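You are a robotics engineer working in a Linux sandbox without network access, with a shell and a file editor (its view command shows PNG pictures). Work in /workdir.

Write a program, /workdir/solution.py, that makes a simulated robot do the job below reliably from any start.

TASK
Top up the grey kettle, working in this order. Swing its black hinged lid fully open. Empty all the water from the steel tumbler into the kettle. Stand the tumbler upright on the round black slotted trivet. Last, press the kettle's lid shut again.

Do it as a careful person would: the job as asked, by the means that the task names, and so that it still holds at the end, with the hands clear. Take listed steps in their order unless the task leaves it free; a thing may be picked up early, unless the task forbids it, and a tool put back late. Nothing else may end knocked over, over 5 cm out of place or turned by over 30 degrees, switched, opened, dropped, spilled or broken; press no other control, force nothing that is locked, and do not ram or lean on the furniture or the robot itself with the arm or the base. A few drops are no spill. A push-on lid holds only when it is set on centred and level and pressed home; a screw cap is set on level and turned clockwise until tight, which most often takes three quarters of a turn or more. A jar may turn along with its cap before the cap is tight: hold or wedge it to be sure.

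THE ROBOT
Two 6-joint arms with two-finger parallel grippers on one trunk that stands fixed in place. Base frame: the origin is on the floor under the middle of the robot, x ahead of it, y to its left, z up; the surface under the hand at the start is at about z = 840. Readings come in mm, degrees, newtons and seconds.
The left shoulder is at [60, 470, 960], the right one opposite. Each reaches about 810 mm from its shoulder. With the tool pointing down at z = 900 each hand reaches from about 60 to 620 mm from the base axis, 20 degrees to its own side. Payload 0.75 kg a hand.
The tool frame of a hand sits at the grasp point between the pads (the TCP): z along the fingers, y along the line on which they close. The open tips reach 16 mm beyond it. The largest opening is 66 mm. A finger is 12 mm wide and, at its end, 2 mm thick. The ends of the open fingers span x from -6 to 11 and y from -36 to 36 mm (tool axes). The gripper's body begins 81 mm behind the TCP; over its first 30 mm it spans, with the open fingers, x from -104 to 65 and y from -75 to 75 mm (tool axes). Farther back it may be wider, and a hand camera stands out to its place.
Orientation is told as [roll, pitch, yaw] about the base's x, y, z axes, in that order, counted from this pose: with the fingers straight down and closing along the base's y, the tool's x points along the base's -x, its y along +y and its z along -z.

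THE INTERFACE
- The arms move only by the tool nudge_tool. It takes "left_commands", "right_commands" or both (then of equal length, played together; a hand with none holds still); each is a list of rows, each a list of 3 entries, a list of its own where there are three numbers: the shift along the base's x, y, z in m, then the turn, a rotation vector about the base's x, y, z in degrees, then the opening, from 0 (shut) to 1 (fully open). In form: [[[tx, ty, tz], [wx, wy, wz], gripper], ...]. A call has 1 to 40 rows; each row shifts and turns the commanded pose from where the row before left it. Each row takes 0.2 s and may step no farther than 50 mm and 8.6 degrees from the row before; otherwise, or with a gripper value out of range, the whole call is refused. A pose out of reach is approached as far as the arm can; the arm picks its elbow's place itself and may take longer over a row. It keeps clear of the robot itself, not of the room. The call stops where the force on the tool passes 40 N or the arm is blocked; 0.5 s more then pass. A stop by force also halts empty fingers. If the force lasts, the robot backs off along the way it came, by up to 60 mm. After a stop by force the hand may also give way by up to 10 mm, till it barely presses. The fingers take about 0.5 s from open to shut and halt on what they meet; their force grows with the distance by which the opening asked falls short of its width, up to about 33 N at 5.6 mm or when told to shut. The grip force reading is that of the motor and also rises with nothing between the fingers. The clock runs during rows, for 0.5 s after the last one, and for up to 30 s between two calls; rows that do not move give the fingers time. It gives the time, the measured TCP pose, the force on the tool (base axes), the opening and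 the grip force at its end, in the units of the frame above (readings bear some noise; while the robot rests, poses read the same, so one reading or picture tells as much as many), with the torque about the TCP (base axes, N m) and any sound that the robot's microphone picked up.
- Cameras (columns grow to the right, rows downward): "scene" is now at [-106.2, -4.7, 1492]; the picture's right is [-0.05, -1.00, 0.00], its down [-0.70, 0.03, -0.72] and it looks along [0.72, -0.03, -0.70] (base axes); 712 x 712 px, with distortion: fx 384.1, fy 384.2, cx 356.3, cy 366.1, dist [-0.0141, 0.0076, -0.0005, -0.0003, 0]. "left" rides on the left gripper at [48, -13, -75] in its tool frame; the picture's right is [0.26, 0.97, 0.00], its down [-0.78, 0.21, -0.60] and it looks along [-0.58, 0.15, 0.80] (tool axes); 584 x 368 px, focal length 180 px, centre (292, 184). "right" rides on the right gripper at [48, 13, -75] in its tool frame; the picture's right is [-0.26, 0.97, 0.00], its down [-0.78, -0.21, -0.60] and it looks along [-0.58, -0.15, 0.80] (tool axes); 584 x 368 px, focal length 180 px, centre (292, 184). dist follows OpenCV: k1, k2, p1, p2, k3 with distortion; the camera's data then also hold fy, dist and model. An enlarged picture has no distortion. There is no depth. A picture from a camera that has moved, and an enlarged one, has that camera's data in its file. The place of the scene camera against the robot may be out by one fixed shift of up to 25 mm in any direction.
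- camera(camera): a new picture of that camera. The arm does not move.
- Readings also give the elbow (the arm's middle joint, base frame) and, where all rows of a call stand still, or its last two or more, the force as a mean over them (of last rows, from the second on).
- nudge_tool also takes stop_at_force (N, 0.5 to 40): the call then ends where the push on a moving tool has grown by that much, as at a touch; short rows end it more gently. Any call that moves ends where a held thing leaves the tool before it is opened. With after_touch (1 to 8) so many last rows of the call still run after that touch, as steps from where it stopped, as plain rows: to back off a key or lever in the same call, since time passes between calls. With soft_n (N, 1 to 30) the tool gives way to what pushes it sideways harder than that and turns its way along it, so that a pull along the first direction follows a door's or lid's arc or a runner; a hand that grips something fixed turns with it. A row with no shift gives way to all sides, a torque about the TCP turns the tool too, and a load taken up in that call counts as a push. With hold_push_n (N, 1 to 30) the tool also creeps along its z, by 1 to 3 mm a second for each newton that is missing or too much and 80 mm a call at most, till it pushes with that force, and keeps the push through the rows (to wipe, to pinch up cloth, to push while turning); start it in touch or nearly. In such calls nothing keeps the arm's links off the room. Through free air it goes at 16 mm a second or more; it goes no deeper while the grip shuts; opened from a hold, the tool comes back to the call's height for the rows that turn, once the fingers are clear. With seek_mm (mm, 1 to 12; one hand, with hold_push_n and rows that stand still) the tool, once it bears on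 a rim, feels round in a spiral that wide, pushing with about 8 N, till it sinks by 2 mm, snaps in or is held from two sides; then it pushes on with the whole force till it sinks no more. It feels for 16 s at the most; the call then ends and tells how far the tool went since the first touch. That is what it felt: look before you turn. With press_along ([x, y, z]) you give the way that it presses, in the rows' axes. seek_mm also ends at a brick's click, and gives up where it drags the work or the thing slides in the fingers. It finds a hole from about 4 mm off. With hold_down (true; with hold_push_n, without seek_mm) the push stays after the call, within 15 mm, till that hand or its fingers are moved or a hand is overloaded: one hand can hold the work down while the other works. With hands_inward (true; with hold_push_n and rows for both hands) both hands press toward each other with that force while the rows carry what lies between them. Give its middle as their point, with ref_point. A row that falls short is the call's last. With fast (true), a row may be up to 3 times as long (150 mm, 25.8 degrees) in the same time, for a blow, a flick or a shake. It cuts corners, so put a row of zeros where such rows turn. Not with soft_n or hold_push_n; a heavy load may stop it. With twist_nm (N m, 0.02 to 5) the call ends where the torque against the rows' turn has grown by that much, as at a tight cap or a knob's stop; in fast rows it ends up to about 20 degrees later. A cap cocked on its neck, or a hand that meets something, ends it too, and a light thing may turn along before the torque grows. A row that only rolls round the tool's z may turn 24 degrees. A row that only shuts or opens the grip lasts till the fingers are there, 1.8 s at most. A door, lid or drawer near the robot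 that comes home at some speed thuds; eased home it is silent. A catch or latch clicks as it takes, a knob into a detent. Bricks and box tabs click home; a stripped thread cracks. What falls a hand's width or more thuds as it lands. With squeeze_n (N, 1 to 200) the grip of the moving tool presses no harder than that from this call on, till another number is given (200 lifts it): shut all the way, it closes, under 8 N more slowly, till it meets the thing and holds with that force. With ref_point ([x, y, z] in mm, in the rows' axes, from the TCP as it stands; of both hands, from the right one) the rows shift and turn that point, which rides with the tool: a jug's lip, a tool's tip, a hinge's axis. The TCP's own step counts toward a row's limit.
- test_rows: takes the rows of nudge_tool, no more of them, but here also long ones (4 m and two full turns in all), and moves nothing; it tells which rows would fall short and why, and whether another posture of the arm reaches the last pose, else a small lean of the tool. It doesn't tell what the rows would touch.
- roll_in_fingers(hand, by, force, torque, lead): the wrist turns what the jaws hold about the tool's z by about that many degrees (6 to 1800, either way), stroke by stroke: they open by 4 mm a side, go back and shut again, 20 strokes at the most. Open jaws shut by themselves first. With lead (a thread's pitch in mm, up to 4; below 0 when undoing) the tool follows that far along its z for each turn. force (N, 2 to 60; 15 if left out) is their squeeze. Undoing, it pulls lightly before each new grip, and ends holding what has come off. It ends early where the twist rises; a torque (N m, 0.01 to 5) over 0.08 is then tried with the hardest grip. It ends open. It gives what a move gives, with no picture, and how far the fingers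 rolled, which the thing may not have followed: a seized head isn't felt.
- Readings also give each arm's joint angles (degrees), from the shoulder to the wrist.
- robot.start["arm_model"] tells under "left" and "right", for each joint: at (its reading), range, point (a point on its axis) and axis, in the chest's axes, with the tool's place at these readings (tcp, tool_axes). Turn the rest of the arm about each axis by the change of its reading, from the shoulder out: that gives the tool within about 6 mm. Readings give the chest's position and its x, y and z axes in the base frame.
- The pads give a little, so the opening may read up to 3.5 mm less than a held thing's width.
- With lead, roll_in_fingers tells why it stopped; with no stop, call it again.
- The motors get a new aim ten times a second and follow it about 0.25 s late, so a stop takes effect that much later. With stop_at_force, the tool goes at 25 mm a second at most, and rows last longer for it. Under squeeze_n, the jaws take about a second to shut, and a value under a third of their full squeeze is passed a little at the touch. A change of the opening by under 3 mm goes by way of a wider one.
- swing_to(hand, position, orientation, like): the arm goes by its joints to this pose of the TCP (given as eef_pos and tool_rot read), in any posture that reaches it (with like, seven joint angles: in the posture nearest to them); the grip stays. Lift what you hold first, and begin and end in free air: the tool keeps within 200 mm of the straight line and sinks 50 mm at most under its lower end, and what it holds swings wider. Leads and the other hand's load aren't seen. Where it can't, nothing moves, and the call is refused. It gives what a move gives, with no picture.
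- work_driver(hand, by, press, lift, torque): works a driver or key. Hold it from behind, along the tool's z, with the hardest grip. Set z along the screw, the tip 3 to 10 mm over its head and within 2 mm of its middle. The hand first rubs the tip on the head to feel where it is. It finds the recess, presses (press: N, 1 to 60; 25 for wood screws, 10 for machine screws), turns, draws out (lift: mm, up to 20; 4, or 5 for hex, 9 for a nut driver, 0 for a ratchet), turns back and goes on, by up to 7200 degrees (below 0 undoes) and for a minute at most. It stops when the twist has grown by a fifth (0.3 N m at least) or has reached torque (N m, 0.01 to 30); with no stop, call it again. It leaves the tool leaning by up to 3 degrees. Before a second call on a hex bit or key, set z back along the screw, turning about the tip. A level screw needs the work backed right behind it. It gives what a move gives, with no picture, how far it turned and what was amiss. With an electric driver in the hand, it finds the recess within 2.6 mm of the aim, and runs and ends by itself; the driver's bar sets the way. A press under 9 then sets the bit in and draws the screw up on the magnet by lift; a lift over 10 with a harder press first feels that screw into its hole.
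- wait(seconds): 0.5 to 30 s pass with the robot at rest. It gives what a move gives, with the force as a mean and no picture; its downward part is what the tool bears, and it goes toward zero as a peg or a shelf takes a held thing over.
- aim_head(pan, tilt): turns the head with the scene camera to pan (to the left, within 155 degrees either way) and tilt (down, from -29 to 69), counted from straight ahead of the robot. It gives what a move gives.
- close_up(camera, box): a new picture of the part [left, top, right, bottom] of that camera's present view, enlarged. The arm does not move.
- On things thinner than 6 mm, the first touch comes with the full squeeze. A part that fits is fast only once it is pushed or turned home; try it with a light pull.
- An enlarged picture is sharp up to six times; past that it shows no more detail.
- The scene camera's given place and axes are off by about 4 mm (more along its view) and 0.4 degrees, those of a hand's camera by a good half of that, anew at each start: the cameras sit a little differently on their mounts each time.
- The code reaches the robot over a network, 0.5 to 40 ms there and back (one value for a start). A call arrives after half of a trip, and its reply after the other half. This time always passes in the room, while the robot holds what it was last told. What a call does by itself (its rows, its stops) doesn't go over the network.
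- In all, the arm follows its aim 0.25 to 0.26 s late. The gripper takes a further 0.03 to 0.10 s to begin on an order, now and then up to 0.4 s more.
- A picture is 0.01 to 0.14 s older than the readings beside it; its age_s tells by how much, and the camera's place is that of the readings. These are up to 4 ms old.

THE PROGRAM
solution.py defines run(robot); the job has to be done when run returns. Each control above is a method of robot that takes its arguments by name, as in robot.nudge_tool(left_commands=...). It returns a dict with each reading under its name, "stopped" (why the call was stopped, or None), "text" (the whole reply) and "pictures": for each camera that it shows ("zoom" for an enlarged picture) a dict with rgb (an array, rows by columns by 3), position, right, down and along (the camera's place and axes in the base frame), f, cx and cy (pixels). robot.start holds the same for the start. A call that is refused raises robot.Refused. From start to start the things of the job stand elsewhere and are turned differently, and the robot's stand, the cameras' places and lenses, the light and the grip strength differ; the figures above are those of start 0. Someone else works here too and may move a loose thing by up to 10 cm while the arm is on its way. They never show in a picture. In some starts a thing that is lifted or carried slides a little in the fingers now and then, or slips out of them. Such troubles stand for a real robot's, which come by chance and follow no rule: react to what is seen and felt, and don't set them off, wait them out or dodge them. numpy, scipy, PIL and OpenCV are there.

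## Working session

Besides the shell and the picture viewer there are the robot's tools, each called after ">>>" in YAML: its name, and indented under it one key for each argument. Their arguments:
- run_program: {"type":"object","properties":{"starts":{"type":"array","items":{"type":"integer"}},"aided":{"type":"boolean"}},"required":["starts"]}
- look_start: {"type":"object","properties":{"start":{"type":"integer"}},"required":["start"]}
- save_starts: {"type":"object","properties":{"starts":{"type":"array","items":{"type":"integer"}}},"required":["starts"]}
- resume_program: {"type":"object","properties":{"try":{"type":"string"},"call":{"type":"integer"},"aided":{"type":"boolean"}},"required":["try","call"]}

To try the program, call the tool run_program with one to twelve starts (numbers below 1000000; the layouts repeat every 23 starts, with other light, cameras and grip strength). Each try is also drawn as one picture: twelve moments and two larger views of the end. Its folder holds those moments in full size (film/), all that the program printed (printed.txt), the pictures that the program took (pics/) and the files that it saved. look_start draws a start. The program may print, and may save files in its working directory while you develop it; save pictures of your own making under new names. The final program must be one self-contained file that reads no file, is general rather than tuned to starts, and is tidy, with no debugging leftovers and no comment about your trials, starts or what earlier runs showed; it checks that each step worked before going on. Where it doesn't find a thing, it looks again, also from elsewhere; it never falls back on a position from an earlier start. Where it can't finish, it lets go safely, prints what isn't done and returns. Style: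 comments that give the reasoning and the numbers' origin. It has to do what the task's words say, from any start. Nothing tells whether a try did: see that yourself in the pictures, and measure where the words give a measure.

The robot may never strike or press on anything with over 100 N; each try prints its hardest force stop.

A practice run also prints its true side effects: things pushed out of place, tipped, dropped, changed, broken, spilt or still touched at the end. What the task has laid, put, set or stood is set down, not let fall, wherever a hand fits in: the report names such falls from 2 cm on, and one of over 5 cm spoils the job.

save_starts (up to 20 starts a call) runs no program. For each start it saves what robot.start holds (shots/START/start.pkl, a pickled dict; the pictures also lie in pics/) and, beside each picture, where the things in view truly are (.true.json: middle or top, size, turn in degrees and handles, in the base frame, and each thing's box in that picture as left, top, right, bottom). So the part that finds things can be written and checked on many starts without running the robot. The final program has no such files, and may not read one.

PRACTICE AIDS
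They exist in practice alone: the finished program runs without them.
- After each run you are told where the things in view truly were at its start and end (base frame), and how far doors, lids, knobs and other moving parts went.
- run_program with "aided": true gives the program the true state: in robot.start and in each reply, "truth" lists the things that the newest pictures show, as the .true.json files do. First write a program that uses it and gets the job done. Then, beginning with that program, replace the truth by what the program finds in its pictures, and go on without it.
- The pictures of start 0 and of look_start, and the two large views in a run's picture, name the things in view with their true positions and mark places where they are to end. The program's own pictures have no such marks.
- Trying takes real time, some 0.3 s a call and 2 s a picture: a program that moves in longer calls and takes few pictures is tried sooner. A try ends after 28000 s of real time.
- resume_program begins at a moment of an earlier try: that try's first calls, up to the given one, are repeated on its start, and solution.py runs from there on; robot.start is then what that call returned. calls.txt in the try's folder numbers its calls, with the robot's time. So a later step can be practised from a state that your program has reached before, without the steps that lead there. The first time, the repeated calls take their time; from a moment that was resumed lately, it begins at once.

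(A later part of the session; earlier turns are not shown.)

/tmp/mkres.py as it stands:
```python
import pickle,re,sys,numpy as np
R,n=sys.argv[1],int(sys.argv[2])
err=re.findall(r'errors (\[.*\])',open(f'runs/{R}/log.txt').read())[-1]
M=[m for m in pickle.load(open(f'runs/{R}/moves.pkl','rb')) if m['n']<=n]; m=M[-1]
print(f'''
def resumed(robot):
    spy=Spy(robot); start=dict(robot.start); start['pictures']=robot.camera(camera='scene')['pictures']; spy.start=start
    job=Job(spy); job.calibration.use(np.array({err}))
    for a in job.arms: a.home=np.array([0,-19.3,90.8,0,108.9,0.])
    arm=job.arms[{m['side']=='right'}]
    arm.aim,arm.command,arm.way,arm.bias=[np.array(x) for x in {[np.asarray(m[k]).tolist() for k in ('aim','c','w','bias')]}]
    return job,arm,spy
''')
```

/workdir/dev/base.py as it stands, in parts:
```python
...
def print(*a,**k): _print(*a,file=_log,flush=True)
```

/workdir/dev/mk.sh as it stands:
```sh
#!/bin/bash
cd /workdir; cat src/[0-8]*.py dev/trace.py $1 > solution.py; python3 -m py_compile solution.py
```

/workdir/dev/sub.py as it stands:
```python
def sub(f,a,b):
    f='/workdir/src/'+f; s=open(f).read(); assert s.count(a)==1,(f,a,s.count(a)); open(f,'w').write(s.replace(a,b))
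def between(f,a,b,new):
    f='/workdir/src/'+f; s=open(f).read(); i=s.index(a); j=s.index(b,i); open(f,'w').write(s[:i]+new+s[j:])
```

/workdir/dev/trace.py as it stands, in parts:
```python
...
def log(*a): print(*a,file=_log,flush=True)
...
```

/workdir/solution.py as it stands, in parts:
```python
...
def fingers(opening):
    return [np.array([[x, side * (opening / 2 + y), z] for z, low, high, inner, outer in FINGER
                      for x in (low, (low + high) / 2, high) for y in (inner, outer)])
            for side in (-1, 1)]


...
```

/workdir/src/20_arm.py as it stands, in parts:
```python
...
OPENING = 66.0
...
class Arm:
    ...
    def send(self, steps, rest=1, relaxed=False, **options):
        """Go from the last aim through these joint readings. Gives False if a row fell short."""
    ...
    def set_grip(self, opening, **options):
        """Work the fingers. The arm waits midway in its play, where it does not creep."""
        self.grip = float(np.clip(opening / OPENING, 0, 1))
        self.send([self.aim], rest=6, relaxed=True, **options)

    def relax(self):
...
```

```bash
cd /workdir && grep -v '^      ' runs/041_start106/log.txt | cut -c1-260
```

```text
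   ! short 3 nudge_tool left  row 7 (row 7: the arm can't take that pose from this posture; short by 6.0 mm and 0.0 degrees) [65.8, 38.0, 0.0, 84.8, -21.1, 0.5, 18.5]
now [-66.3  20.5  91.3   5.   11.   -2.8] [ 317.7  -76.8 1002. ]
  look 9 kettle [621.1 205.  840. ] h305.5 lid82.7 (err [-1.  -0.2  0. ] h-0.5 lid81.9) trivet [ 350.  -139.2  840. ] (err [-2.  -1.2]) cup [ 353.3 -141.1  858. ] (err [-1.7 -1.1  0.5] tilt 0) cpu 0.6
> shut_lid call 9 t 331.6
> swing_by_knob KnobPinch{'arm': 'left', 'turn': 70.0, 'lean': -60.0, 'swivel': 0.0, 'cost': 1.4} True call 9 t 331.6
   ! refused 13 swing_to it found no way there; nothing moved
  confirm 17 left kettle [621.4 205.  840. ] h305.5 lid82.7 (err [-0.7 -0.2  0. ] h-0.5 lid81.9)
    settle left calls 2 e 113 left [ 0.5  0.8 -0.4] 0.2 z [ 0.7 -1.7 -0.4] 
    settle left calls 1 e 110 left [-0.2 -0.5  1. ] 0.1 z [2.1 1. ] 
<! swing_by_knob raised Setback('the fingers missed the knob') call 25
<! shut_lid raised Setback('the fingers missed the knob') call 25
  look 32 kettle [621.1 205.  840. ] h305.6 lid82.9 (err [-1.  -0.2  0. ] h-0.4 lid81.9) trivet [ 350.  -139.2  840. ] (err [-2.  -1.2]) cup [ 353.3 -141.1  858. ] (err [-1.7 -1.1  0.5] tilt 0) cpu 0.7
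> shut_lid call 32 t 362.8
> swing_by_knob KnobPinch{'arm': 'left', 'turn': 40.0, 'lean': -50.0, 'swivel': 10.0, 'cost': 1.2} True call 32 t 362.8
   ! refused 36 swing_to it found no way there; nothing moved
  confirm 40 left kettle [620.4 203.8 841.5] h305.6 lid82.9 (err [-1.7 -1.4  1.5] h-0.4 lid81.9)
    settle left calls 1 e 118 left [ 0.6 -0.1 -0.7] 0.5 z [-1.  -0.7] 
    settle left calls 0 e 115 left [-0.9  0.7  0.8] 0.2 z [0.8] 
   ! 46 nudge_tool None click [-20.7, 14.1, -7.2] [-0.4, 0.4, -0.7]
  look 53 kettle [621.3 205.  840. ] h306.5 lid0.2 (err [-0.8 -0.2  0. ] h0.5 lid-0.0) trivet [ 350.  -139.2  840. ] (err [-2.  -1.2]) cup [ 353.  -141.1  858. ] (err [-2.  -1.1  0.5] tilt 0) cpu 0.6
  confirm 56  kettle [621.3 205.  840. ] h306.5 lid0.2 (err [-0.8 -0.2  0. ] h0.5 lid-0.0)
> lower left  call 56 t 400.2
    settle left calls 0 e 70 left [ 0.4 -0.8  0.7] 0.4 z [0.7] 
<  lower True
  look 68 kettle [621.3 205.  840. ] h306.4 lid0.2 (err [-0.8 -0.2  0. ] h0.4 lid-0.0) trivet [ 350.  -139.2  840. ] (err [-2.  -1.2]) cup [ 353.3 -141.1  858. ] (err [-1.7 -1.1  0.5] tilt 0) cpu 0.6
END
```

```bash
cd /workdir && ls runs/041_start106/pics | head -60 | tr '\n' ' '; echo; tail -n 70 runs/041_start106/calls.txt | sed -n '15,28p'; grep -l "missed the knob" runs/*/printed.txt runs/*/log.txt 2>/dev/null
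```

```text
265_scene.json 265_scene.png 272_zoom.json 272_zoom.png 273_zoom.json 273_zoom.png 274_zoom.json 274_zoom.png 282_zoom.json 282_zoom.png 283_left.json 283_left.png 297_zoom.json 297_zoom.png 298_zoom.json 298_zoom.png 299_zoom.json 299_zoom.png 306_zoom.json 306_zoom.png 307_left.json 307_left.png 319_zoom.json 319_zoom.png 320_zoom.json 320_zoom.png 322_zoom.json 322_zoom.png 325_zoom.json 325_zoom.png 335_zoom.json 335_zoom.png 336_zoom.json 336_zoom.png 337_zoom.json 337_zoom.png 
238 336.4 s swing_to
239 338.4 s swing_to
240 341.1 s nudge_tool
241 342.1 s swing_to
242 342.2 s close_up
243 342.3 s camera
244 344.3 s nudge_tool
245 345.4 s nudge_tool
246 346.6 s nudge_tool
247 348.3 s nudge_tool
248 349.4 s nudge_tool
249 351.4 s nudge_tool
250 353.5 s nudge_tool
251 356.1 s nudge_tool
runs/017_start10/printed.txt
runs/017_start9/printed.txt
runs/021_start9/printed.txt
runs/023_start31/printed.txt
runs/041_start106/printed.txt
runs/017_start10/log.txt
runs/017_start9/log.txt
runs/021_start9/log.txt
runs/023_start31/log.txt
runs/041_start106/log.txt
```

```bash
cd /workdir && (python3 /tmp/mkres.py 039_start106 226; cat <<'EOF'
def run(robot):
    log(robot.start['text'][:420])
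    for i in range(3):
        r=robot.wait(seconds=0.5); log(r['time'],r['left_opening'],r['left_grasp_force'])
    robot.camera(camera='left')
    robot.close_up(camera='scene',box=[200,210,340,350])
EOF
) > /tmp/x.py; dev/mk.sh /tmp/x.py; grep -H -B6 "missed the knob" runs/023_start31/log.txt | head -8 | cut -c1-220
```

```text
runs/023_start31/log.txt-      q Tumbler [343.2  16.8 840. ] 0.53 
runs/023_start31/log.txt-  look 130 kettle [597.6 119.9 840. ] h328.9 lid-0.1 (err [-0.1 -0.4  0. ] h-0.1 lid-0.0) trivet [ 417.8 -226.2  840. ] (err [-2.2 -0.2]) cup [343.2  16.8 840. ] (err [-1.8 -0.2  0.5] tilt 0) cpu
runs/023_start31/log.txt-> swing_by_knob KnobPinch{'arm': 'left', 'turn': 210.0, 'lean': 60.0, 'swivel': -20.0, 'cost': 2.1} False call 130 t 134.0
runs/023_start31/log.txt-      q Kettle [597.6 119.9 840. ] 0.69 
runs/023_start31/log.txt-      q Kettle [597.3 119.5 839.6] 0.69 hand
runs/023_start31/log.txt-  confirm 135 left kettle [597.3 119.5 839.6] h328.9 lid-0.1 (err [-0.4 -0.8 -0.4] h-0.1 lid-0.0)
runs/023_start31/log.txt:<! swing_by_knob raised Setback('the fingers missed the knob') call 150
```

>>> resume_program:
  try: "041_start106"
  call: 249
  aided: true

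```text
start 106: the program ran to its end; ended at 355 s after 5 calls; force stops 0; side effects: kettle lid is still touched; picture: runs/042_start106/film.png
truly, at the start (base frame, mm): kettle lid middle [617.0, 210.0, 1039.0], turned to -0.0 degrees (shut 0.0, open 82.0); steel tumbler middle [347.0, 83.0, 888.0], turned 30.0 degrees; kettle middle [602.0, 233.0, 938.0], turned 123.0 degrees; trivet top [352.0, -138.0, 858.0], turned 99.0 degrees; water bowl middle [620.0, 500.0, 872.0], turned -90.0 degrees
truly, at the end (base frame, mm): kettle lid middle [590.0, 248.0, 1096.0], turned to 82.0 degrees (shut 0.0, open 82.0); steel tumbler middle [355.0, -140.0, 906.0], turned 11.0 degrees; kettle middle [604.0, 231.0, 938.0], turned 126.0 degrees; trivet top [352.0, -138.0, 858.0], turned 99.0 degrees; kettle switch middle [668.0, 307.0, 862.0], turned to 0.0 degrees (shut 0.0, open 14.0); water bowl middle [620.0, 500.0, 872.0], turned -90.0 degrees; top drawer middle [462.0, 325.0, 715.0], slid to 0.0 (shut 0.0, open 465.0); idli middle [708.0, -64.0, 858.0]
truly, parts that move: kettle lid turns from 0 (shut) to 82 (open) degrees: -0 at the start, -0 to 82 on the way, 82 at the end; kettle switch turns from 0 (shut) to 14 (open) degrees: 0 at the start, 0 to 0 on the way, 0 at the end; top drawer slides from 0 (shut) to 465 (open) mm: 0 at the start, 0 to 0 on the way, 0 at the end
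```

```bash
cd /workdir && cat runs/042_start106/log.txt | cut -c1-200; ls runs/042_start106/pics
```

```text
time: 351.6
left_eef_pos: [561.6, 249.6, 1123.9]
left_tool_rot: [-106.9, -17.4, 94.0]
left_force: [1.0, 0.0, 0.7]
left_mean force: [0.8, -1.73, -1.29]
left_moment: [0.1, 0.22, -0.3]
left_opening: 23.3
left_grasp_force: 8.0
left_joint angles: [34.9, 13.8, 0.0, 110.3, 38.1, -59.6, 39.7]
left_elbow: [162.9, 394.2, 1235.7]
right_eef_pos: [299.0, -470.0, 1161.2]
right_tool_rot: [0.2, -0.5, -0.1]
right_force: [-1.1, -0.2, 
352.6 23.2 7.4
353.6 23.2 7.6
354.7 23.2 7.9
294_left.json
294_left.png
295_zoom.json
295_zoom.png
```

```bash
cd /workdir && (cat <<'EOF'
def run(robot):
    still=lambda g,n: [[[0,0,0],[0,0,0],g]]*n
    wiggle=lambda g,n: [[[0,0,0.0004],[0,0,0],g]]+still(g,n-1)
    for n in (1,2,3,4,5,6,7,7,7,7,7,7,7,7,7,7,7,7):
        t=robot.nudge_tool(left_commands=still(46/66,6))['time']
        rows=wiggle(0,n) if n%2 else still(0,n)
        r=robot.nudge_tool(left_commands=rows,squeeze_n=6); a=(round(r['time']-t,1),r['left_opening'],r['left_grasp_force'],r['stopped'])
        r=robot.nudge_tool(left_commands=[[[0,0,-0.0004*(n%2)],[0,0,0],0]]); log(n,a,'then',round(r['time']-t,1),r['left_opening'])
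EOF
) > /tmp/x.py; dev/mk.sh /tmp/x.py
```

```text
(no output)
```

>>> resume_program:
  try: "041_start106"
  call: 249
  aided: true

```text
start 106: the program ran to its end; ended at 459 s after 54 calls; force stops 0; side effects: kettle lid is still touched; picture: runs/043_start106/film.png
truly, at the start (base frame, mm): kettle lid middle [617.0, 210.0, 1039.0], turned to -0.0 degrees (shut 0.0, open 82.0); steel tumbler middle [347.0, 83.0, 888.0], turned 30.0 degrees; kettle middle [602.0, 233.0, 938.0], turned 123.0 degrees; trivet top [352.0, -138.0, 858.0], turned 99.0 degrees; water bowl middle [620.0, 500.0, 872.0], turned -90.0 degrees
truly, at the end (base frame, mm): kettle lid middle [590.0, 248.0, 1096.0], turned to 81.8 degrees (shut 0.0, open 82.0); steel tumbler middle [355.0, -140.0, 906.0], turned 11.0 degrees; kettle middle [603.0, 231.0, 938.0], turned 126.0 degrees; trivet top [352.0, -138.0, 858.0], turned 99.0 degrees; kettle switch middle [667.0, 307.0, 862.0], turned to 0.0 degrees (shut 0.0, open 14.0); water bowl middle [620.0, 500.0, 872.0], turned -90.0 degrees; top drawer middle [462.0, 325.0, 715.0], slid to 0.0 (shut 0.0, open 465.0); idli middle [708.0, -64.0, 858.0]
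truly, parts that move: kettle lid turns from 0 (shut) to 82 (open) degrees: -0 at the start, -0 to 82 on the way, 81.8 at the end; kettle switch turns from 0 (shut) to 14 (open) degrees: 0 at the start, 0 to 0 on the way, 0 at the end; top drawer slides from 0 (shut) to 465 (open) mm: 0 at the start, 0 to 0 on the way, 0 at the end
```

```bash
cd /workdir && cat runs/043_start106/log.txt | cut -c1-200
```

```text
1 (2.3, 23.5, 3.9, None) then 3.1 23.5
2 (2.5, 23.4, 7.0, None) then 3.3 23.4
3 (2.7, 23.5, 5.6, None) then 3.5 23.5
4 (3.3, 23.4, 6.8, None) then 4.0 23.4
5 (3.0, 23.5, 4.5, None) then 3.7 23.5
6 (3.2, 23.5, 5.2, None) then 3.9 23.5
7 (3.5, 23.4, 6.0, None) then 4.2 23.4
7 (3.5, 23.4, 6.2, None) then 4.2 23.4
7 (3.5, 23.4, 4.2, None) then 4.2 23.4
7 (3.5, 23.4, 5.6, None) then 4.3 23.4
7 (3.9, 23.0, 7.4, None) then 4.7 23.0
7 (3.5, 23.5, 3.6, None) then 4.3 23.5
7 (3.6, 23.1, 7.5, None) then 4.3 23.1
7 (3.4, 23.5, 3.7, None) then 4.1 23.5
7 (3.5, 23.3, 5.2, None) then 4.2 23.3
7 (3.5, 23.4, 5.1, None) then 4.2 23.4
7 (3.5, 23.3, 8.4, None) then 4.2 23.3
7 (3.5, 23.3, 3.4, None) then 4.2 23.3
```

```bash
cd /workdir && cat > /tmp/ed.py <<'EOF'
exec(open('/workdir/dev/sub.py').read())
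sub('20_arm.py','''        """Work the fingers. The arm waits midway in its play, where it does not creep."""
        self.grip = float(np.clip(opening / OPENING, 0, 1))
        self.send([self.aim], rest=6, relaxed=True, **options)
''','''        """Work the fingers. With a light squeeze they take 2.3 s, and they may begin 0.4 s late.
        The arm waits midway in its play, where it does not creep."""
        self.grip = float(np.clip(opening / OPENING, 0, 1))
        self.send([self.aim], rest=10, relaxed=True, **options)
''')
EOF
python3 /tmp/ed.py && cat src/[0-8]*.py > solution.py && python3 -m py_compile solution.py && python3 dev/lint.py; awk 'length>100{print FILENAME": "FNR}' solution.py; cp solution.py dev/final_v2.py; md5sum solution.py; diff dev/final_v1.py solution.py | grep -c '^[<>]'
```

```text
unused local scene in misfits
unused local step in box_points
unused local opening in fingers
unused local side in fingers
unused local z in cone_sides
unused local radius in cone_sides
unused local across in handle_outline
unused local seen in handle_outline
unused local rough in outline
unused local eye in outline
unused local rough in outline
unused local elbow in gap
unused local wrist in gap
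unused local some in lambda
unused local closing in plan
unused local elbow in edges
unused local tcp in edges
unused local tool in edges
unused local joint in edges
unused local ray in gauge
never read: ['__init__']
f97daf3f7ce595666ee469724d399927  solution.py
91
```

>>> run_program:
  starts: [1150]

```text
start 1150: the program ran to its end; ended at 302 s after 222 calls; force stops 0; side effects: none; picture: runs/044_start1150/film.png
truly, at the start (base frame, mm): kettle lid middle [444.0, 23.0, 1039.0], turned to -0.0 degrees (shut 0.0, open 82.0); steel tumbler middle [264.0, 50.0, 888.0], turned -94.0 degrees; kettle middle [440.0, 51.0, 938.0], turned 99.0 degrees; trivet top [470.0, -235.0, 858.0], turned 88.0 degrees; trivet middle [470.0, -235.0, 849.0], turned 88.0 degrees; water bowl middle [620.0, 400.0, 872.0], turned -90.0 degrees
truly, at the end (base frame, mm): kettle lid middle [445.0, 25.0, 1039.0], turned to -0.0 degrees (shut 0.0, open 82.0); steel tumbler middle [473.0, -234.0, 906.0], turned -133.0 degrees; kettle middle [440.0, 53.0, 938.0], turned 101.0 degrees; trivet top [470.0, -235.0, 858.0], turned 87.0 degrees; trivet middle [470.0, -235.0, 849.0], turned 87.0 degrees; water bowl middle [620.0, 400.0, 872.0], turned -90.0 degrees; small steel bowl middle [580.0, 650.0, 858.0], turned -90.0 degrees
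truly, parts that move: kettle lid turns from 0 (shut) to 82 (open) degrees: -0 at the start, -0 to 82 on the way, -0 at the end; kettle switch turns from 0 (shut) to 14 (open) degrees: -0 at the start, -0 to -0 on the way, 0 at the end; top drawer slides from 0 (shut) to 465 (open) mm: 0 at the start, 0 to 0 on the way, 0 at the end; right burner knob turns from 0 (shut) to 170 (open) degrees: 0 at the start, 0 to 0 on the way, 0 at the end; gas cock turns from 0 (shut) to 90 (open) degrees: -0 at the start, -0 to -0 on the way, -0 at the end; second drawer slides from 0 (shut) to 465 (open) mm: 0 at the start, 0 to 0 on the way, 0 at the end
Done.
```

>>> run_program:
  starts: [1151,1152,1153,1154,1155,1156,1157,1158,1159,1160,1161]

```text
start 1151: the program ran to its end; ended at 288 s after 213 calls; force stops 0; side effects: none; picture: runs/045_start1151/film.png
truly, at the start (base frame, mm): kettle lid middle [499.0, 77.0, 1039.0], turned to -0.0 degrees (shut 0.0, open 82.0); steel tumbler middle [316.0, -201.0, 888.0], turned 87.0 degrees; kettle middle [524.0, 64.0, 938.0], turned -27.0 degrees; trivet top [473.0, -168.0, 858.0], turned 93.0 degrees; small steel bowl middle [580.0, 550.0, 858.0], turned -90.0 degrees
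truly, at the end (base frame, mm): kettle lid middle [498.0, 77.0, 1039.0], turned to -0.0 degrees (shut 0.0, open 82.0); steel tumbler middle [472.0, -167.0, 906.0], turned 42.0 degrees; kettle middle [523.0, 64.0, 938.0], turned -26.0 degrees; trivet top [473.0, -168.0, 858.0], turned 93.0 degrees; small steel bowl middle [580.0, 550.0, 858.0], turned -90.0 degrees
truly, parts that move: kettle lid turns from 0 (shut) to 82 (open) degrees: -0 at the start, -0 to 82 on the way, -0 at the end; kettle switch turns from 0 (shut) to 14 (open) degrees: -0 at the start, -0 to -0 on the way, 0 at the end; top drawer slides from 0 (shut) to 465 (open) mm: 0 at the start, 0 to 0 on the way, 0 at the end; right burner knob turns from 0 (shut) to 170 (open) degrees: 0 at the start, 0 to 0 on the way, 0 at the end; gas cock turns from 0 (shut) to 90 (open) degrees: -0 at the start, -0 to -0 on the way, -0 at the end; second drawer slides from 0 (shut) to 465 (open) mm: 0 at the start, 0 to 0 on the way, 0 at the end
Done.

start 1152: the program ran to its end; ended at 289 s after 218 calls; force stops 0; side effects: none; picture: runs/045_start1152/film.png
truly, at the start (base frame, mm): kettle lid middle [415.0, 61.0, 1039.0], turned to -0.0 degrees (shut 0.0, open 82.0); steel tumbler middle [385.0, -117.0, 888.0], turned 70.0 degrees; kettle middle [440.0, 73.0, 938.0], turned 27.0 degrees; trivet top [390.0, -306.0, 858.0], turned -73.0 degrees; trivet middle [390.0, -306.0, 849.0], turned -73.0 degrees; small steel bowl middle [580.0, 600.0, 858.0], turned -90.0 degrees; water bowl middle [620.0, 350.0, 872.0], turned -90.0 degrees
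truly, at the end (base frame, mm): kettle lid middle [415.0, 61.0, 1039.0], turned to -0.0 degrees (shut 0.0, open 82.0); steel tumbler middle [390.0, -304.0, 906.0], turned 44.0 degrees; kettle middle [440.0, 73.0, 938.0], turned 27.0 degrees; trivet top [390.0, -306.0, 858.0], turned -74.0 degrees; trivet middle [390.0, -306.0, 849.0], turned -74.0 degrees; small steel bowl middle [580.0, 600.0, 858.0], turned -90.0 degrees; water bowl middle [620.0, 350.0, 872.0], turned -90.0 degrees
truly, parts that move: kettle lid turns from 0 (shut) to 82 (open) degrees: -0 at the start, -0 to 82 on the way, -0 at the end; kettle switch turns from 0 (shut) to 14 (open) degrees: -0 at the start, -0 to -0 on the way, 0 at the end; top drawer slides from 0 (shut) to 465 (open) mm: 0 at the start, 0 to 0 on the way, 0 at the end; right burner knob turns from 0 (shut) to 170 (open) degrees: 0 at the start, 0 to 0 on the way, 0 at the end; gas cock turns from 0 (shut) to 90 (open) degrees: -0 at the start, -0 to -0 on the way, -0 at the end; second drawer slides from 0 (shut) to 465 (open) mm: 0 at the start, 0 to 0 on the way, 0 at the end
Done.

start 1153: the program ran to its end; ended at 303 s after 227 calls; force stops 0; side effects: none; picture: runs/045_start1153/film.png
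truly, at the start (base frame, mm): kettle lid middle [520.0, 40.0, 1039.0], turned to -0.0 degrees (shut 0.0, open 82.0); steel tumbler middle [339.0, -20.0, 888.0], turned 18.0 degrees; kettle middle [516.0, 68.0, 938.0], turned 100.0 degrees; trivet top [405.0, -269.0, 858.0], turned -95.0 degrees; trivet middle [405.0, -269.0, 849.0], turned -95.0 degrees
truly, at the end (base frame, mm): kettle lid middle [520.0, 40.0, 1039.0], turned to -0.0 degrees (shut 0.0, open 82.0); steel tumbler middle [407.0, -268.0, 906.0], turned -46.0 degrees; kettle middle [516.0, 68.0, 938.0], turned 100.0 degrees; trivet top [405.0, -269.0, 858.0], turned -95.0 degrees; trivet middle [405.0, -269.0, 849.0], turned -95.0 degrees
truly, parts that move: kettle lid turns from 0 (shut) to 82 (open) degrees: -0 at the start, -0 to 82 on the way, -0 at the end; kettle switch turns from 0 (shut) to 14 (open) degrees: -0 at the start, -0 to -0 on the way, 0 at the end; top drawer slides from 0 (shut) to 465 (open) mm: 0 at the start, 0 to 0 on the way, 0 at the end; right burner knob turns from 0 (shut) to 170 (open) degrees: 0 at the start, 0 to 0 on the way, 0 at the end; second drawer slides from 0 (shut) to 465 (open) mm: 0 at the start, 0 to 0 on the way, 0 at the end
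Done.

start 1154: the program ran to its end; ended at 298 s after 218 calls; force stops 0; side effects: none; picture: runs/045_start1154/film.png
truly, at the start (base frame, mm): kettle lid middle [464.0, 52.0, 1039.0], turned to -0.0 degrees (shut 0.0, open 82.0); steel tumbler middle [348.0, -244.0, 888.0], turned -30.0 degrees; kettle middle [469.0, 80.0, 938.0], turned 82.0 degrees; trivet top [526.0, -178.0, 858.0], turned -176.0 degrees
truly, at the end (base frame, mm): kettle lid middle [464.0, 51.0, 1039.0], turned to -0.0 degrees (shut 0.0, open 82.0); steel tumbler middle [528.0, -178.0, 906.0], turned -10.0 degrees; kettle middle [469.0, 79.0, 938.0], turned 82.0 degrees; trivet top [526.0, -178.0, 858.0], turned -176.0 degrees
truly, parts that move: kettle lid turns from 0 (shut) to 82 (open) degrees: -0 at the start, -0 to 82 on the way, -0 at the end; top drawer slides from 0 (shut) to 465 (open) mm: 0 at the start, 0 to 0 on the way, 0 at the end; kettle switch turns from 0 (shut) to 14 (open) degrees: -0 at the start, -0 to -0 on the way, 0 at the end; right burner knob turns from 0 (shut) to 170 (open) degrees: 0 at the start, 0 to 0 on the way, 0 at the end; left steelware cupboard door turns from 0 (shut) to 108 (open) degrees: 0 at the start, 0 to 0 on the way, 0 at the end
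Done.

start 1155: the program ran to its end; ended at 297 s after 219 calls; force stops 0; side effects: none; picture: runs/045_start1155/film.png
truly, at the start (base frame, mm): kettle lid middle [513.0, 39.0, 1039.0], turned to -0.0 degrees (shut 0.0, open 82.0); steel tumbler middle [263.0, -25.0, 888.0], turned 87.0 degrees; kettle middle [533.0, 59.0, 938.0], turned 46.0 degrees; trivet top [415.0, -226.0, 858.0], turned 79.0 degrees; trivet middle [415.0, -226.0, 849.0], turned 79.0 degrees; water bowl middle [620.0, 400.0, 872.0], turned -90.0 degrees
truly, at the end (base frame, mm): kettle lid middle [514.0, 40.0, 1039.0], turned to -0.0 degrees (shut 0.0, open 82.0); steel tumbler middle [417.0, -224.0, 906.0], turned 16.0 degrees; kettle middle [534.0, 59.0, 938.0], turned 45.0 degrees; trivet top [415.0, -226.0, 858.0], turned 79.0 degrees; trivet middle [415.0, -226.0, 849.0], turned 79.0 degrees; water bowl middle [620.0, 400.0, 872.0], turned -90.0 degrees; small steel bowl middle [580.0, 650.0, 858.0], turned -90.0 degrees
truly, parts that move: kettle lid turns from 0 (shut) to 82 (open) degrees: -0 at the start, -0 to 81.8 on the way, -0 at the end; top drawer slides from 0 (shut) to 465 (open) mm: 0 at the start, 0 to 0 on the way, 0 at the end; right burner knob turns from 0 (shut) to 170 (open) degrees: 0 at the start, 0 to 0 on the way, 0 at the end; gas cock turns from 0 (shut) to 90 (open) degrees: -0 at the start, -0 to -0 on the way, -0 at the end; kettle switch turns from 0 (shut) to 14 (open) degrees: -0 at the start, -0 to -0 on the way, 0 at the end; second drawer slides from 0 (shut) to 465 (open) mm: 0 at the start, 0 to 0 on the way, 0 at the end
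Done.

start 1156: the program ran to its end; ended at 354 s after 257 calls; force stops 0; side effects: none; picture: runs/045_start1156/film.png
truly, at the start (base frame, mm): kettle lid middle [469.0, 104.0, 1039.0], turned to -0.0 degrees (shut 0.0, open 82.0); steel tumbler middle [265.0, -1.0, 888.0], turned -171.0 degrees; kettle middle [485.0, 81.0, 938.0], turned -55.0 degrees; trivet top [361.0, -229.0, 858.0], turned 78.0 degrees; trivet middle [361.0, -229.0, 849.0], turned 78.0 degrees; water bowl middle [620.0, 400.0, 872.0], turned -90.0 degrees
truly, at the end (base frame, mm): kettle lid middle [471.0, 102.0, 1039.0], turned to -0.0 degrees (shut 0.0, open 82.0); steel tumbler middle [364.0, -223.0, 906.0], turned 134.0 degrees; kettle middle [485.0, 79.0, 938.0], turned -57.0 degrees; trivet top [361.0, -229.0, 858.0], turned 78.0 degrees; trivet middle [361.0, -229.0, 849.0], turned 78.0 degrees; water bowl middle [620.0, 400.0, 872.0], turned -90.0 degrees
truly, parts that move: kettle lid turns from 0 (shut) to 82 (open) degrees: -0 at the start, -0 to 82 on the way, -0 at the end; kettle switch turns from 0 (shut) to 14 (open) degrees: -0 at the start, -0 to -0 on the way, 0 at the end; top drawer slides from 0 (shut) to 465 (open) mm: 0 at the start, 0 to 0 on the way, 0 at the end; right burner knob turns from 0 (shut) to 170 (open) degrees: 0 at the start, 0 to 0 on the way, 0 at the end; gas cock turns from 0 (shut) to 90 (open) degrees: -0 at the start, -0 to -0 on the way, -0 at the end; second drawer slides from 0 (shut) to 465 (open) mm: 0 at the start, 0 to 0 on the way, 0 at the end
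Done.

start 1157: the program ran to its end; ended at 350 s after 265 calls; force stops 0; side effects: none; picture: runs/045_start1157/film.png
truly, at the start (base frame, mm): kettle lid middle [549.0, 34.0, 1039.0], turned to -0.0 degrees (shut 0.0, open 82.0); steel tumbler middle [287.0, -97.0, 888.0], turned 61.0 degrees; kettle middle [556.0, 7.0, 938.0], turned -76.0 degrees; trivet top [362.0, -274.0, 858.0], turned -179.0 degrees; trivet middle [362.0, -274.0, 849.0], turned -179.0 degrees; small steel bowl middle [580.0, 600.0, 858.0], turned -90.0 degrees; water bowl middle [620.0, 350.0, 872.0], turned -90.0 degrees
truly, at the end (base frame, mm): kettle lid middle [549.0, 34.0, 1039.0], turned to -0.0 degrees (shut 0.0, open 82.0); steel tumbler middle [362.0, -272.0, 906.0], turned 2.0 degrees; kettle middle [555.0, 7.0, 938.0], turned -76.0 degrees; trivet top [362.0, -274.0, 858.0], turned -179.0 degrees; trivet middle [362.0, -274.0, 849.0], turned -179.0 degrees; small steel bowl middle [580.0, 600.0, 858.0], turned -90.0 degrees; water bowl middle [620.0, 350.0, 872.0], turned -90.0 degrees
truly, parts that move: kettle lid turns from 0 (shut) to 82 (open) degrees: -0 at the start, -0 to 82 on the way, -0 at the end; kettle switch turns from 0 (shut) to 14 (open) degrees: -0 at the start, -0 to -0 on the way, 0 at the end; top drawer slides from 0 (shut) to 465 (open) mm: 0 at the start, 0 to 0 on the way, 0 at the end; gas cock turns from 0 (shut) to 90 (open) degrees: -0 at the start, -0 to -0 on the way, -0 at the end; right burner knob turns from 0 (shut) to 170 (open) degrees: 0 at the start, 0 to 0 on the way, 0 at the end; second drawer slides from 0 (shut) to 465 (open) mm: 0 at the start, 0 to 0 on the way, 0 at the end
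Done.

start 1158: the program ran to its end; ended at 364 s after 261 calls; force stops 0; side effects: none; picture: runs/045_start1158/film.png
truly, at the start (base frame, mm): kettle lid middle [595.0, 121.0, 1039.0], turned to -0.0 degrees (shut 0.0, open 82.0); steel tumbler middle [345.0, 17.0, 888.0], turned 46.0 degrees; kettle middle [571.0, 136.0, 938.0], turned 149.0 degrees; trivet top [420.0, -226.0, 858.0], turned -179.0 degrees; trivet middle [420.0, -226.0, 849.0], turned -179.0 degrees
truly, at the end (base frame, mm): kettle lid middle [595.0, 121.0, 1039.0], turned to -0.0 degrees (shut 0.0, open 82.0); steel tumbler middle [420.0, -226.0, 906.0], turned 57.0 degrees; kettle middle [571.0, 136.0, 938.0], turned 149.0 degrees; trivet top [420.0, -226.0, 858.0], turned -179.0 degrees; trivet middle [420.0, -226.0, 849.0], turned -179.0 degrees
truly, parts that move: kettle lid turns from 0 (shut) to 82 (open) degrees: -0 at the start, -0 to 81.8 on the way, -0 at the end; kettle switch turns from 0 (shut) to 14 (open) degrees: -0 at the start, -0 to -0 on the way, 0 at the end; top drawer slides from 0 (shut) to 465 (open) mm: 0 at the start, 0 to 0 on the way, 0 at the end; right burner knob turns from 0 (shut) to 170 (open) degrees: 0 at the start, 0 to 0 on the way, 0 at the end; second drawer slides from 0 (shut) to 465 (open) mm: 0 at the start, 0 to 0 on the way, 0 at the end
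Done.

start 1159: the program ran to its end; ended at 312 s after 222 calls; force stops 0; side effects: none; picture: runs/045_start1159/film.png
truly, at the start (base frame, mm): kettle lid middle [498.0, 149.0, 1039.0], turned to -0.0 degrees (shut 0.0, open 82.0); steel tumbler middle [280.0, -105.0, 888.0], turned 25.0 degrees; kettle middle [500.0, 177.0, 938.0], turned 86.0 degrees; trivet top [452.0, -181.0, 858.0], turned -92.0 degrees; water bowl middle [620.0, 450.0, 872.0], turned -90.0 degrees; trivet middle [452.0, -181.0, 849.0], turned -92.0 degrees
truly, at the end (base frame, mm): kettle lid middle [498.0, 147.0, 1039.0], turned to -0.0 degrees (shut 0.0, open 82.0); steel tumbler middle [451.0, -181.0, 906.0], turned 36.0 degrees; kettle middle [499.0, 175.0, 938.0], turned 87.0 degrees; trivet top [452.0, -181.0, 858.0], turned -92.0 degrees; water bowl middle [620.0, 450.0, 872.0], turned -90.0 degrees; trivet middle [452.0, -181.0, 849.0], turned -92.0 degrees
truly, parts that move: kettle lid turns from 0 (shut) to 82 (open) degrees: -0 at the start, -0 to 82 on the way, -0 at the end; kettle switch turns from 0 (shut) to 14 (open) degrees: -0 at the start, -0 to -0 on the way, 0 at the end; top drawer slides from 0 (shut) to 465 (open) mm: 0 at the start, 0 to 0 on the way, 0 at the end; gas cock turns from 0 (shut) to 90 (open) degrees: -0 at the start, -0 to -0 on the way, -0 at the end
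Done.

start 1160: the program ran to its end; ended at 356 s after 264 calls; force stops 0; side effects: none; picture: runs/045_start1160/film.png
truly, at the start (base frame, mm): kettle lid middle [557.0, 99.0, 1039.0], turned to -0.0 degrees (shut 0.0, open 82.0); steel tumbler middle [295.0, -199.0, 888.0], turned 152.0 degrees; kettle middle [583.0, 110.0, 938.0], turned 25.0 degrees; trivet top [457.0, -210.0, 858.0], turned 86.0 degrees; trivet middle [457.0, -210.0, 849.0], turned 86.0 degrees; water bowl middle [620.0, 400.0, 872.0], turned -90.0 degrees; small steel bowl middle [580.0, 650.0, 858.0], turned -90.0 degrees
truly, at the end (base frame, mm): kettle lid middle [559.0, 99.0, 1039.0], turned to -0.0 degrees (shut 0.0, open 82.0); steel tumbler middle [459.0, -212.0, 906.0], turned 129.0 degrees; kettle middle [584.0, 109.0, 938.0], turned 24.0 degrees; trivet top [457.0, -210.0, 858.0], turned 86.0 degrees; trivet middle [457.0, -210.0, 849.0], turned 86.0 degrees; water bowl middle [620.0, 400.0, 872.0], turned -90.0 degrees; small steel bowl middle [580.0, 650.0, 858.0], turned -90.0 degrees
truly, parts that move: kettle lid turns from 0 (shut) to 82 (open) degrees: -0 at the start, -0 to 82 on the way, -0 at the end; top drawer slides from 0 (shut) to 465 (open) mm: 0 at the start, 0 to 0 on the way, 0 at the end; gas cock turns from 0 (shut) to 90 (open) degrees: -0 at the start, -0 to -0 on the way, -0 at the end; kettle switch turns from 0 (shut) to 14 (open) degrees: -0 at the start, -0 to -0 on the way, 0 at the end; left steelware cupboard door turns from 0 (shut) to 108 (open) degrees: 0 at the start, 0 to 0 on the way, 0 at the end; second drawer slides from 0 (shut) to 465 (open) mm: 0 at the start, 0 to 0 on the way, 0 at the end
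Done.

start 1161: the program ran to its end; ended at 309 s after 229 calls; force stops 0; side effects: none; picture: runs/045_start1161/film.png
truly, at the start (base frame, mm): kettle lid middle [524.0, 223.0, 1039.0], turned to -0.0 degrees (shut 0.0, open 82.0); steel tumbler middle [268.0, 110.0, 888.0], turned 104.0 degrees; kettle middle [551.0, 215.0, 938.0], turned -15.0 degrees; trivet top [460.0, -130.0, 858.0], turned -90.0 degrees; water bowl middle [620.0, 450.0, 872.0], turned -90.0 degrees
truly, at the end (base frame, mm): kettle lid middle [525.0, 223.0, 1039.0], turned to -0.0 degrees (shut 0.0, open 82.0); steel tumbler middle [460.0, -134.0, 906.0], turned 143.0 degrees; kettle middle [551.0, 215.0, 938.0], turned -15.0 degrees; trivet top [460.0, -130.0, 858.0], turned -90.0 degrees; water bowl middle [620.0, 450.0, 872.0], turned -90.0 degrees
truly, parts that move: kettle lid turns from 0 (shut) to 82 (open) degrees: -0 at the start, -0 to 82 on the way, -0 at the end; kettle switch turns from 0 (shut) to 14 (open) degrees: -0 at the start, -0 to -0 on the way, 0 at the end; top drawer slides from 0 (shut) to 465 (open) mm: 0 at the start, 0 to 0 on the way, 0 at the end; gas cock turns from 0 (shut) to 90 (open) degrees: -0 at the start, -0 to -0 on the way, -0 at the end; second drawer slides from 0 (shut) to 465 (open) mm: 0 at the start, 0 to 0 on the way, 0 at the end
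Done.
```

```bash
cd /workdir; cat dev/pours.py
```

```text
import sys,glob,os,re
sys.path.insert(0,'/workdir/dev'); from mont import mont
import cv2
pours=[];ends=[]
for d in sorted(glob.glob(f'runs/{sys.argv[1]}_start*')):
    calls=[l.split() for l in open(d+'/calls.txt') if re.match(r'\d+ ',l)]
    kinds=[c[3] for c in calls]
    pics=sorted(glob.glob(d+'/pics/*_zoom.png'),key=lambda f:int(os.path.basename(f).split('_')[0]))
    last_wait=max(i for i,k in enumerate(kinds) if k=='wait')
    n=kinds[:last_wait].count('close_up')
    assert len(pics)==kinds.count('close_up'),(d,len(pics),kinds.count('close_up'))
    pours.append(pics[n]); ends+= [pics[-3],pics[-1]]
mont(pours,'/tmp/pours.png',4,400); mont(ends,'/tmp/ends.png',6,270)
```

```bash
cd /workdir && python3 dev/pours.py '04[45]' && echo ok
```

```text
ok
```

View /tmp/pours.png

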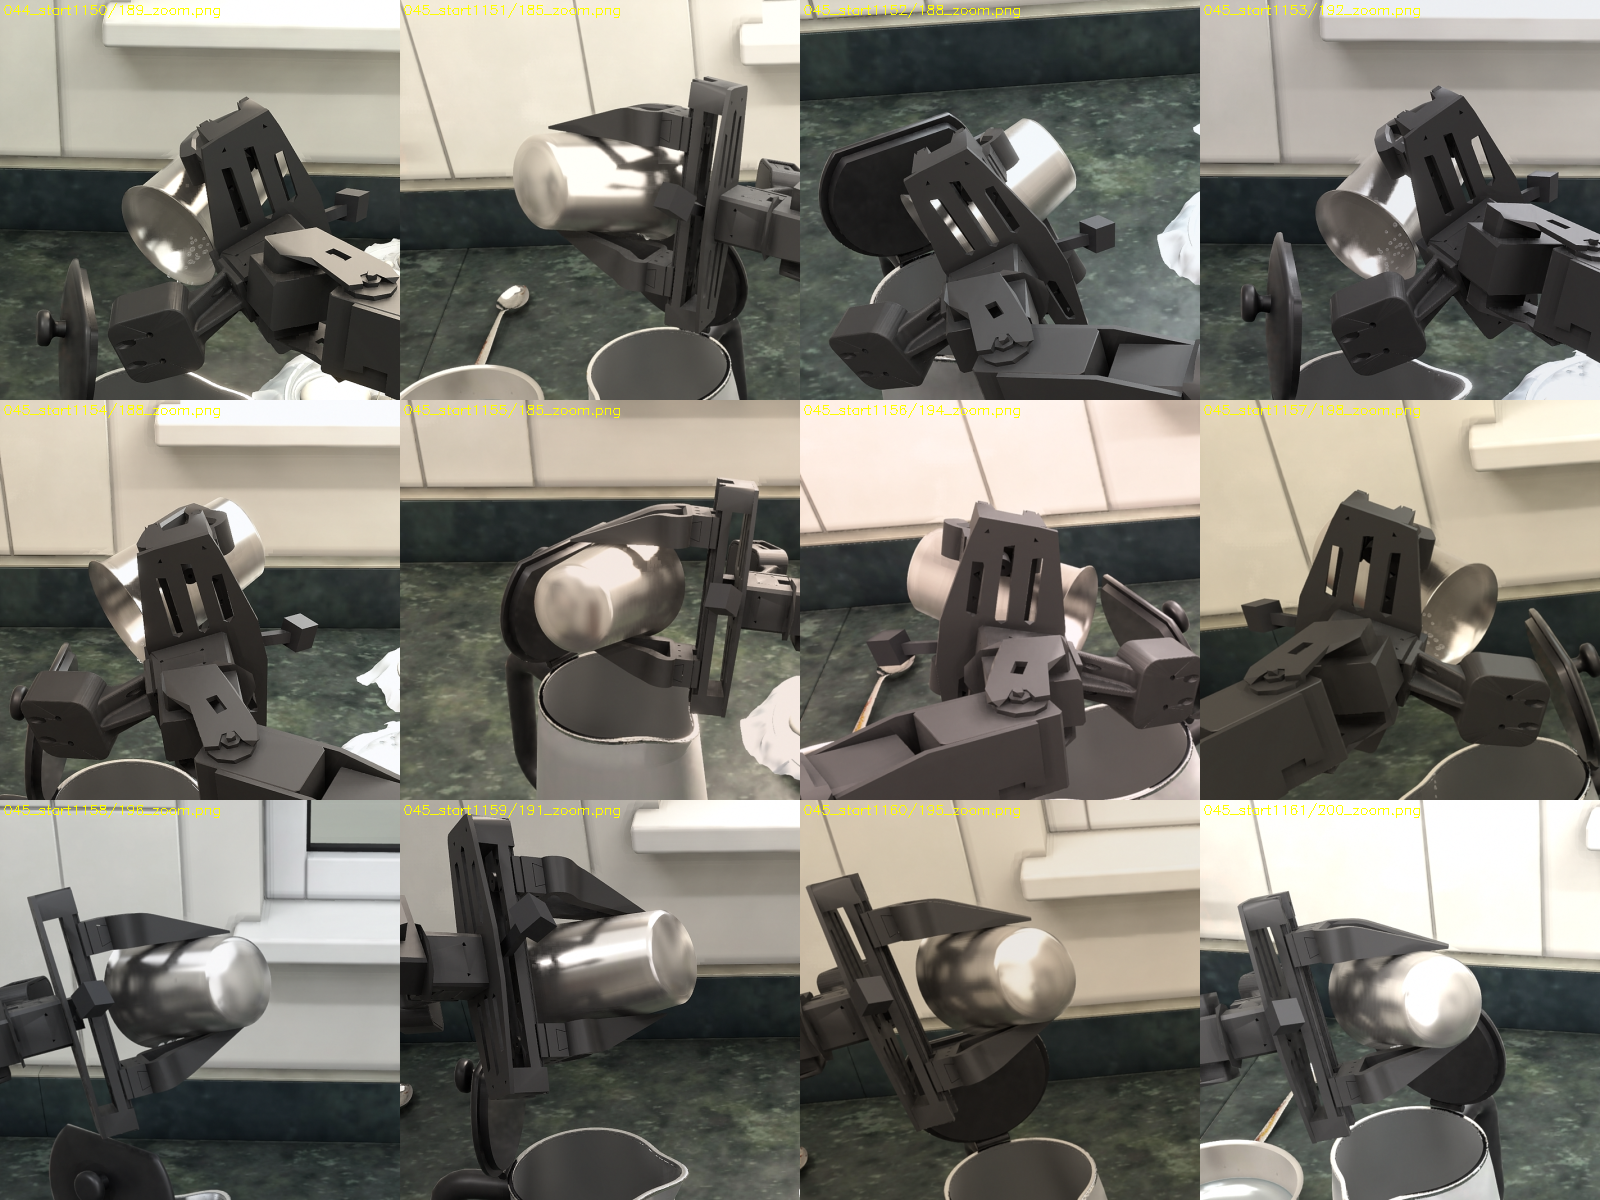

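View /tmp/ends.png

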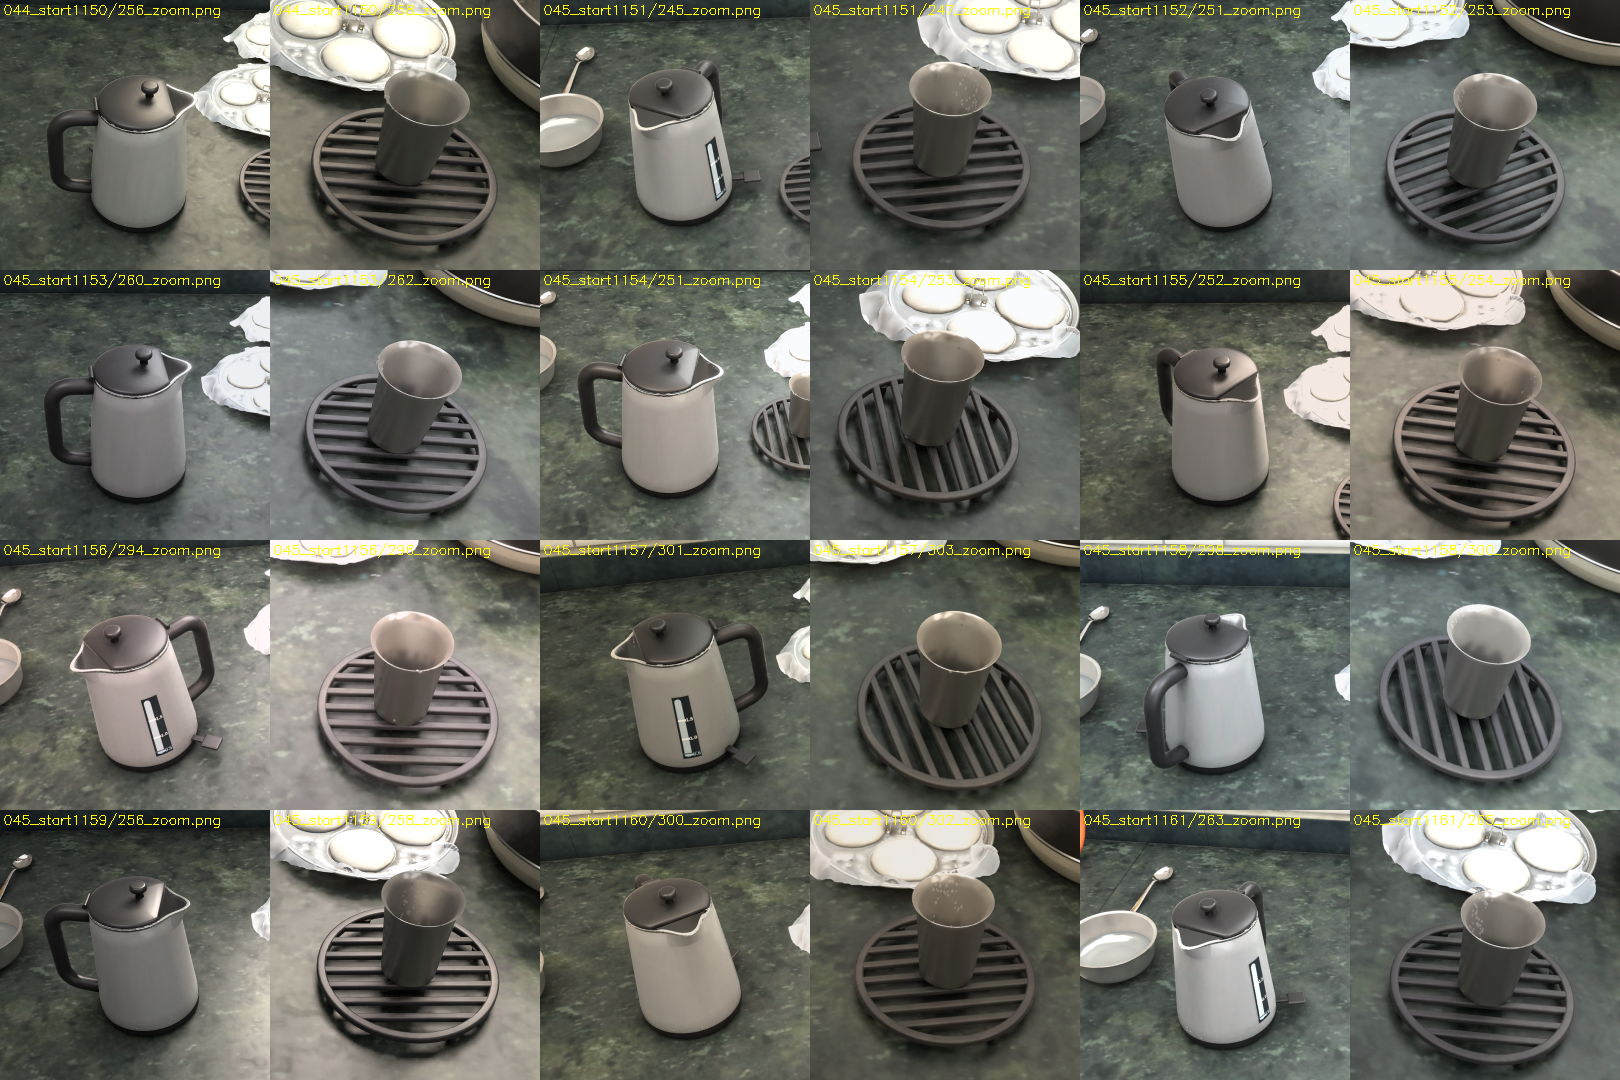

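```bash
cd /workdir && python3 -c "
import cv2,numpy as np
a=cv2.imread('runs/045_start1157/pics/198_zoom.png'); print(a.shape); h,w=a.shape[:2]
c=a[int(h*.38):,int(w*.42):]; cv2.imwrite('/tmp/m.png',cv2.resize(cv2.convertScaleAbs(c,alpha=1.5),None,fx=1.8,fy=1.8,interpolation=cv2.INTER_CUBIC))"
```

```text
(712, 712, 3)
```

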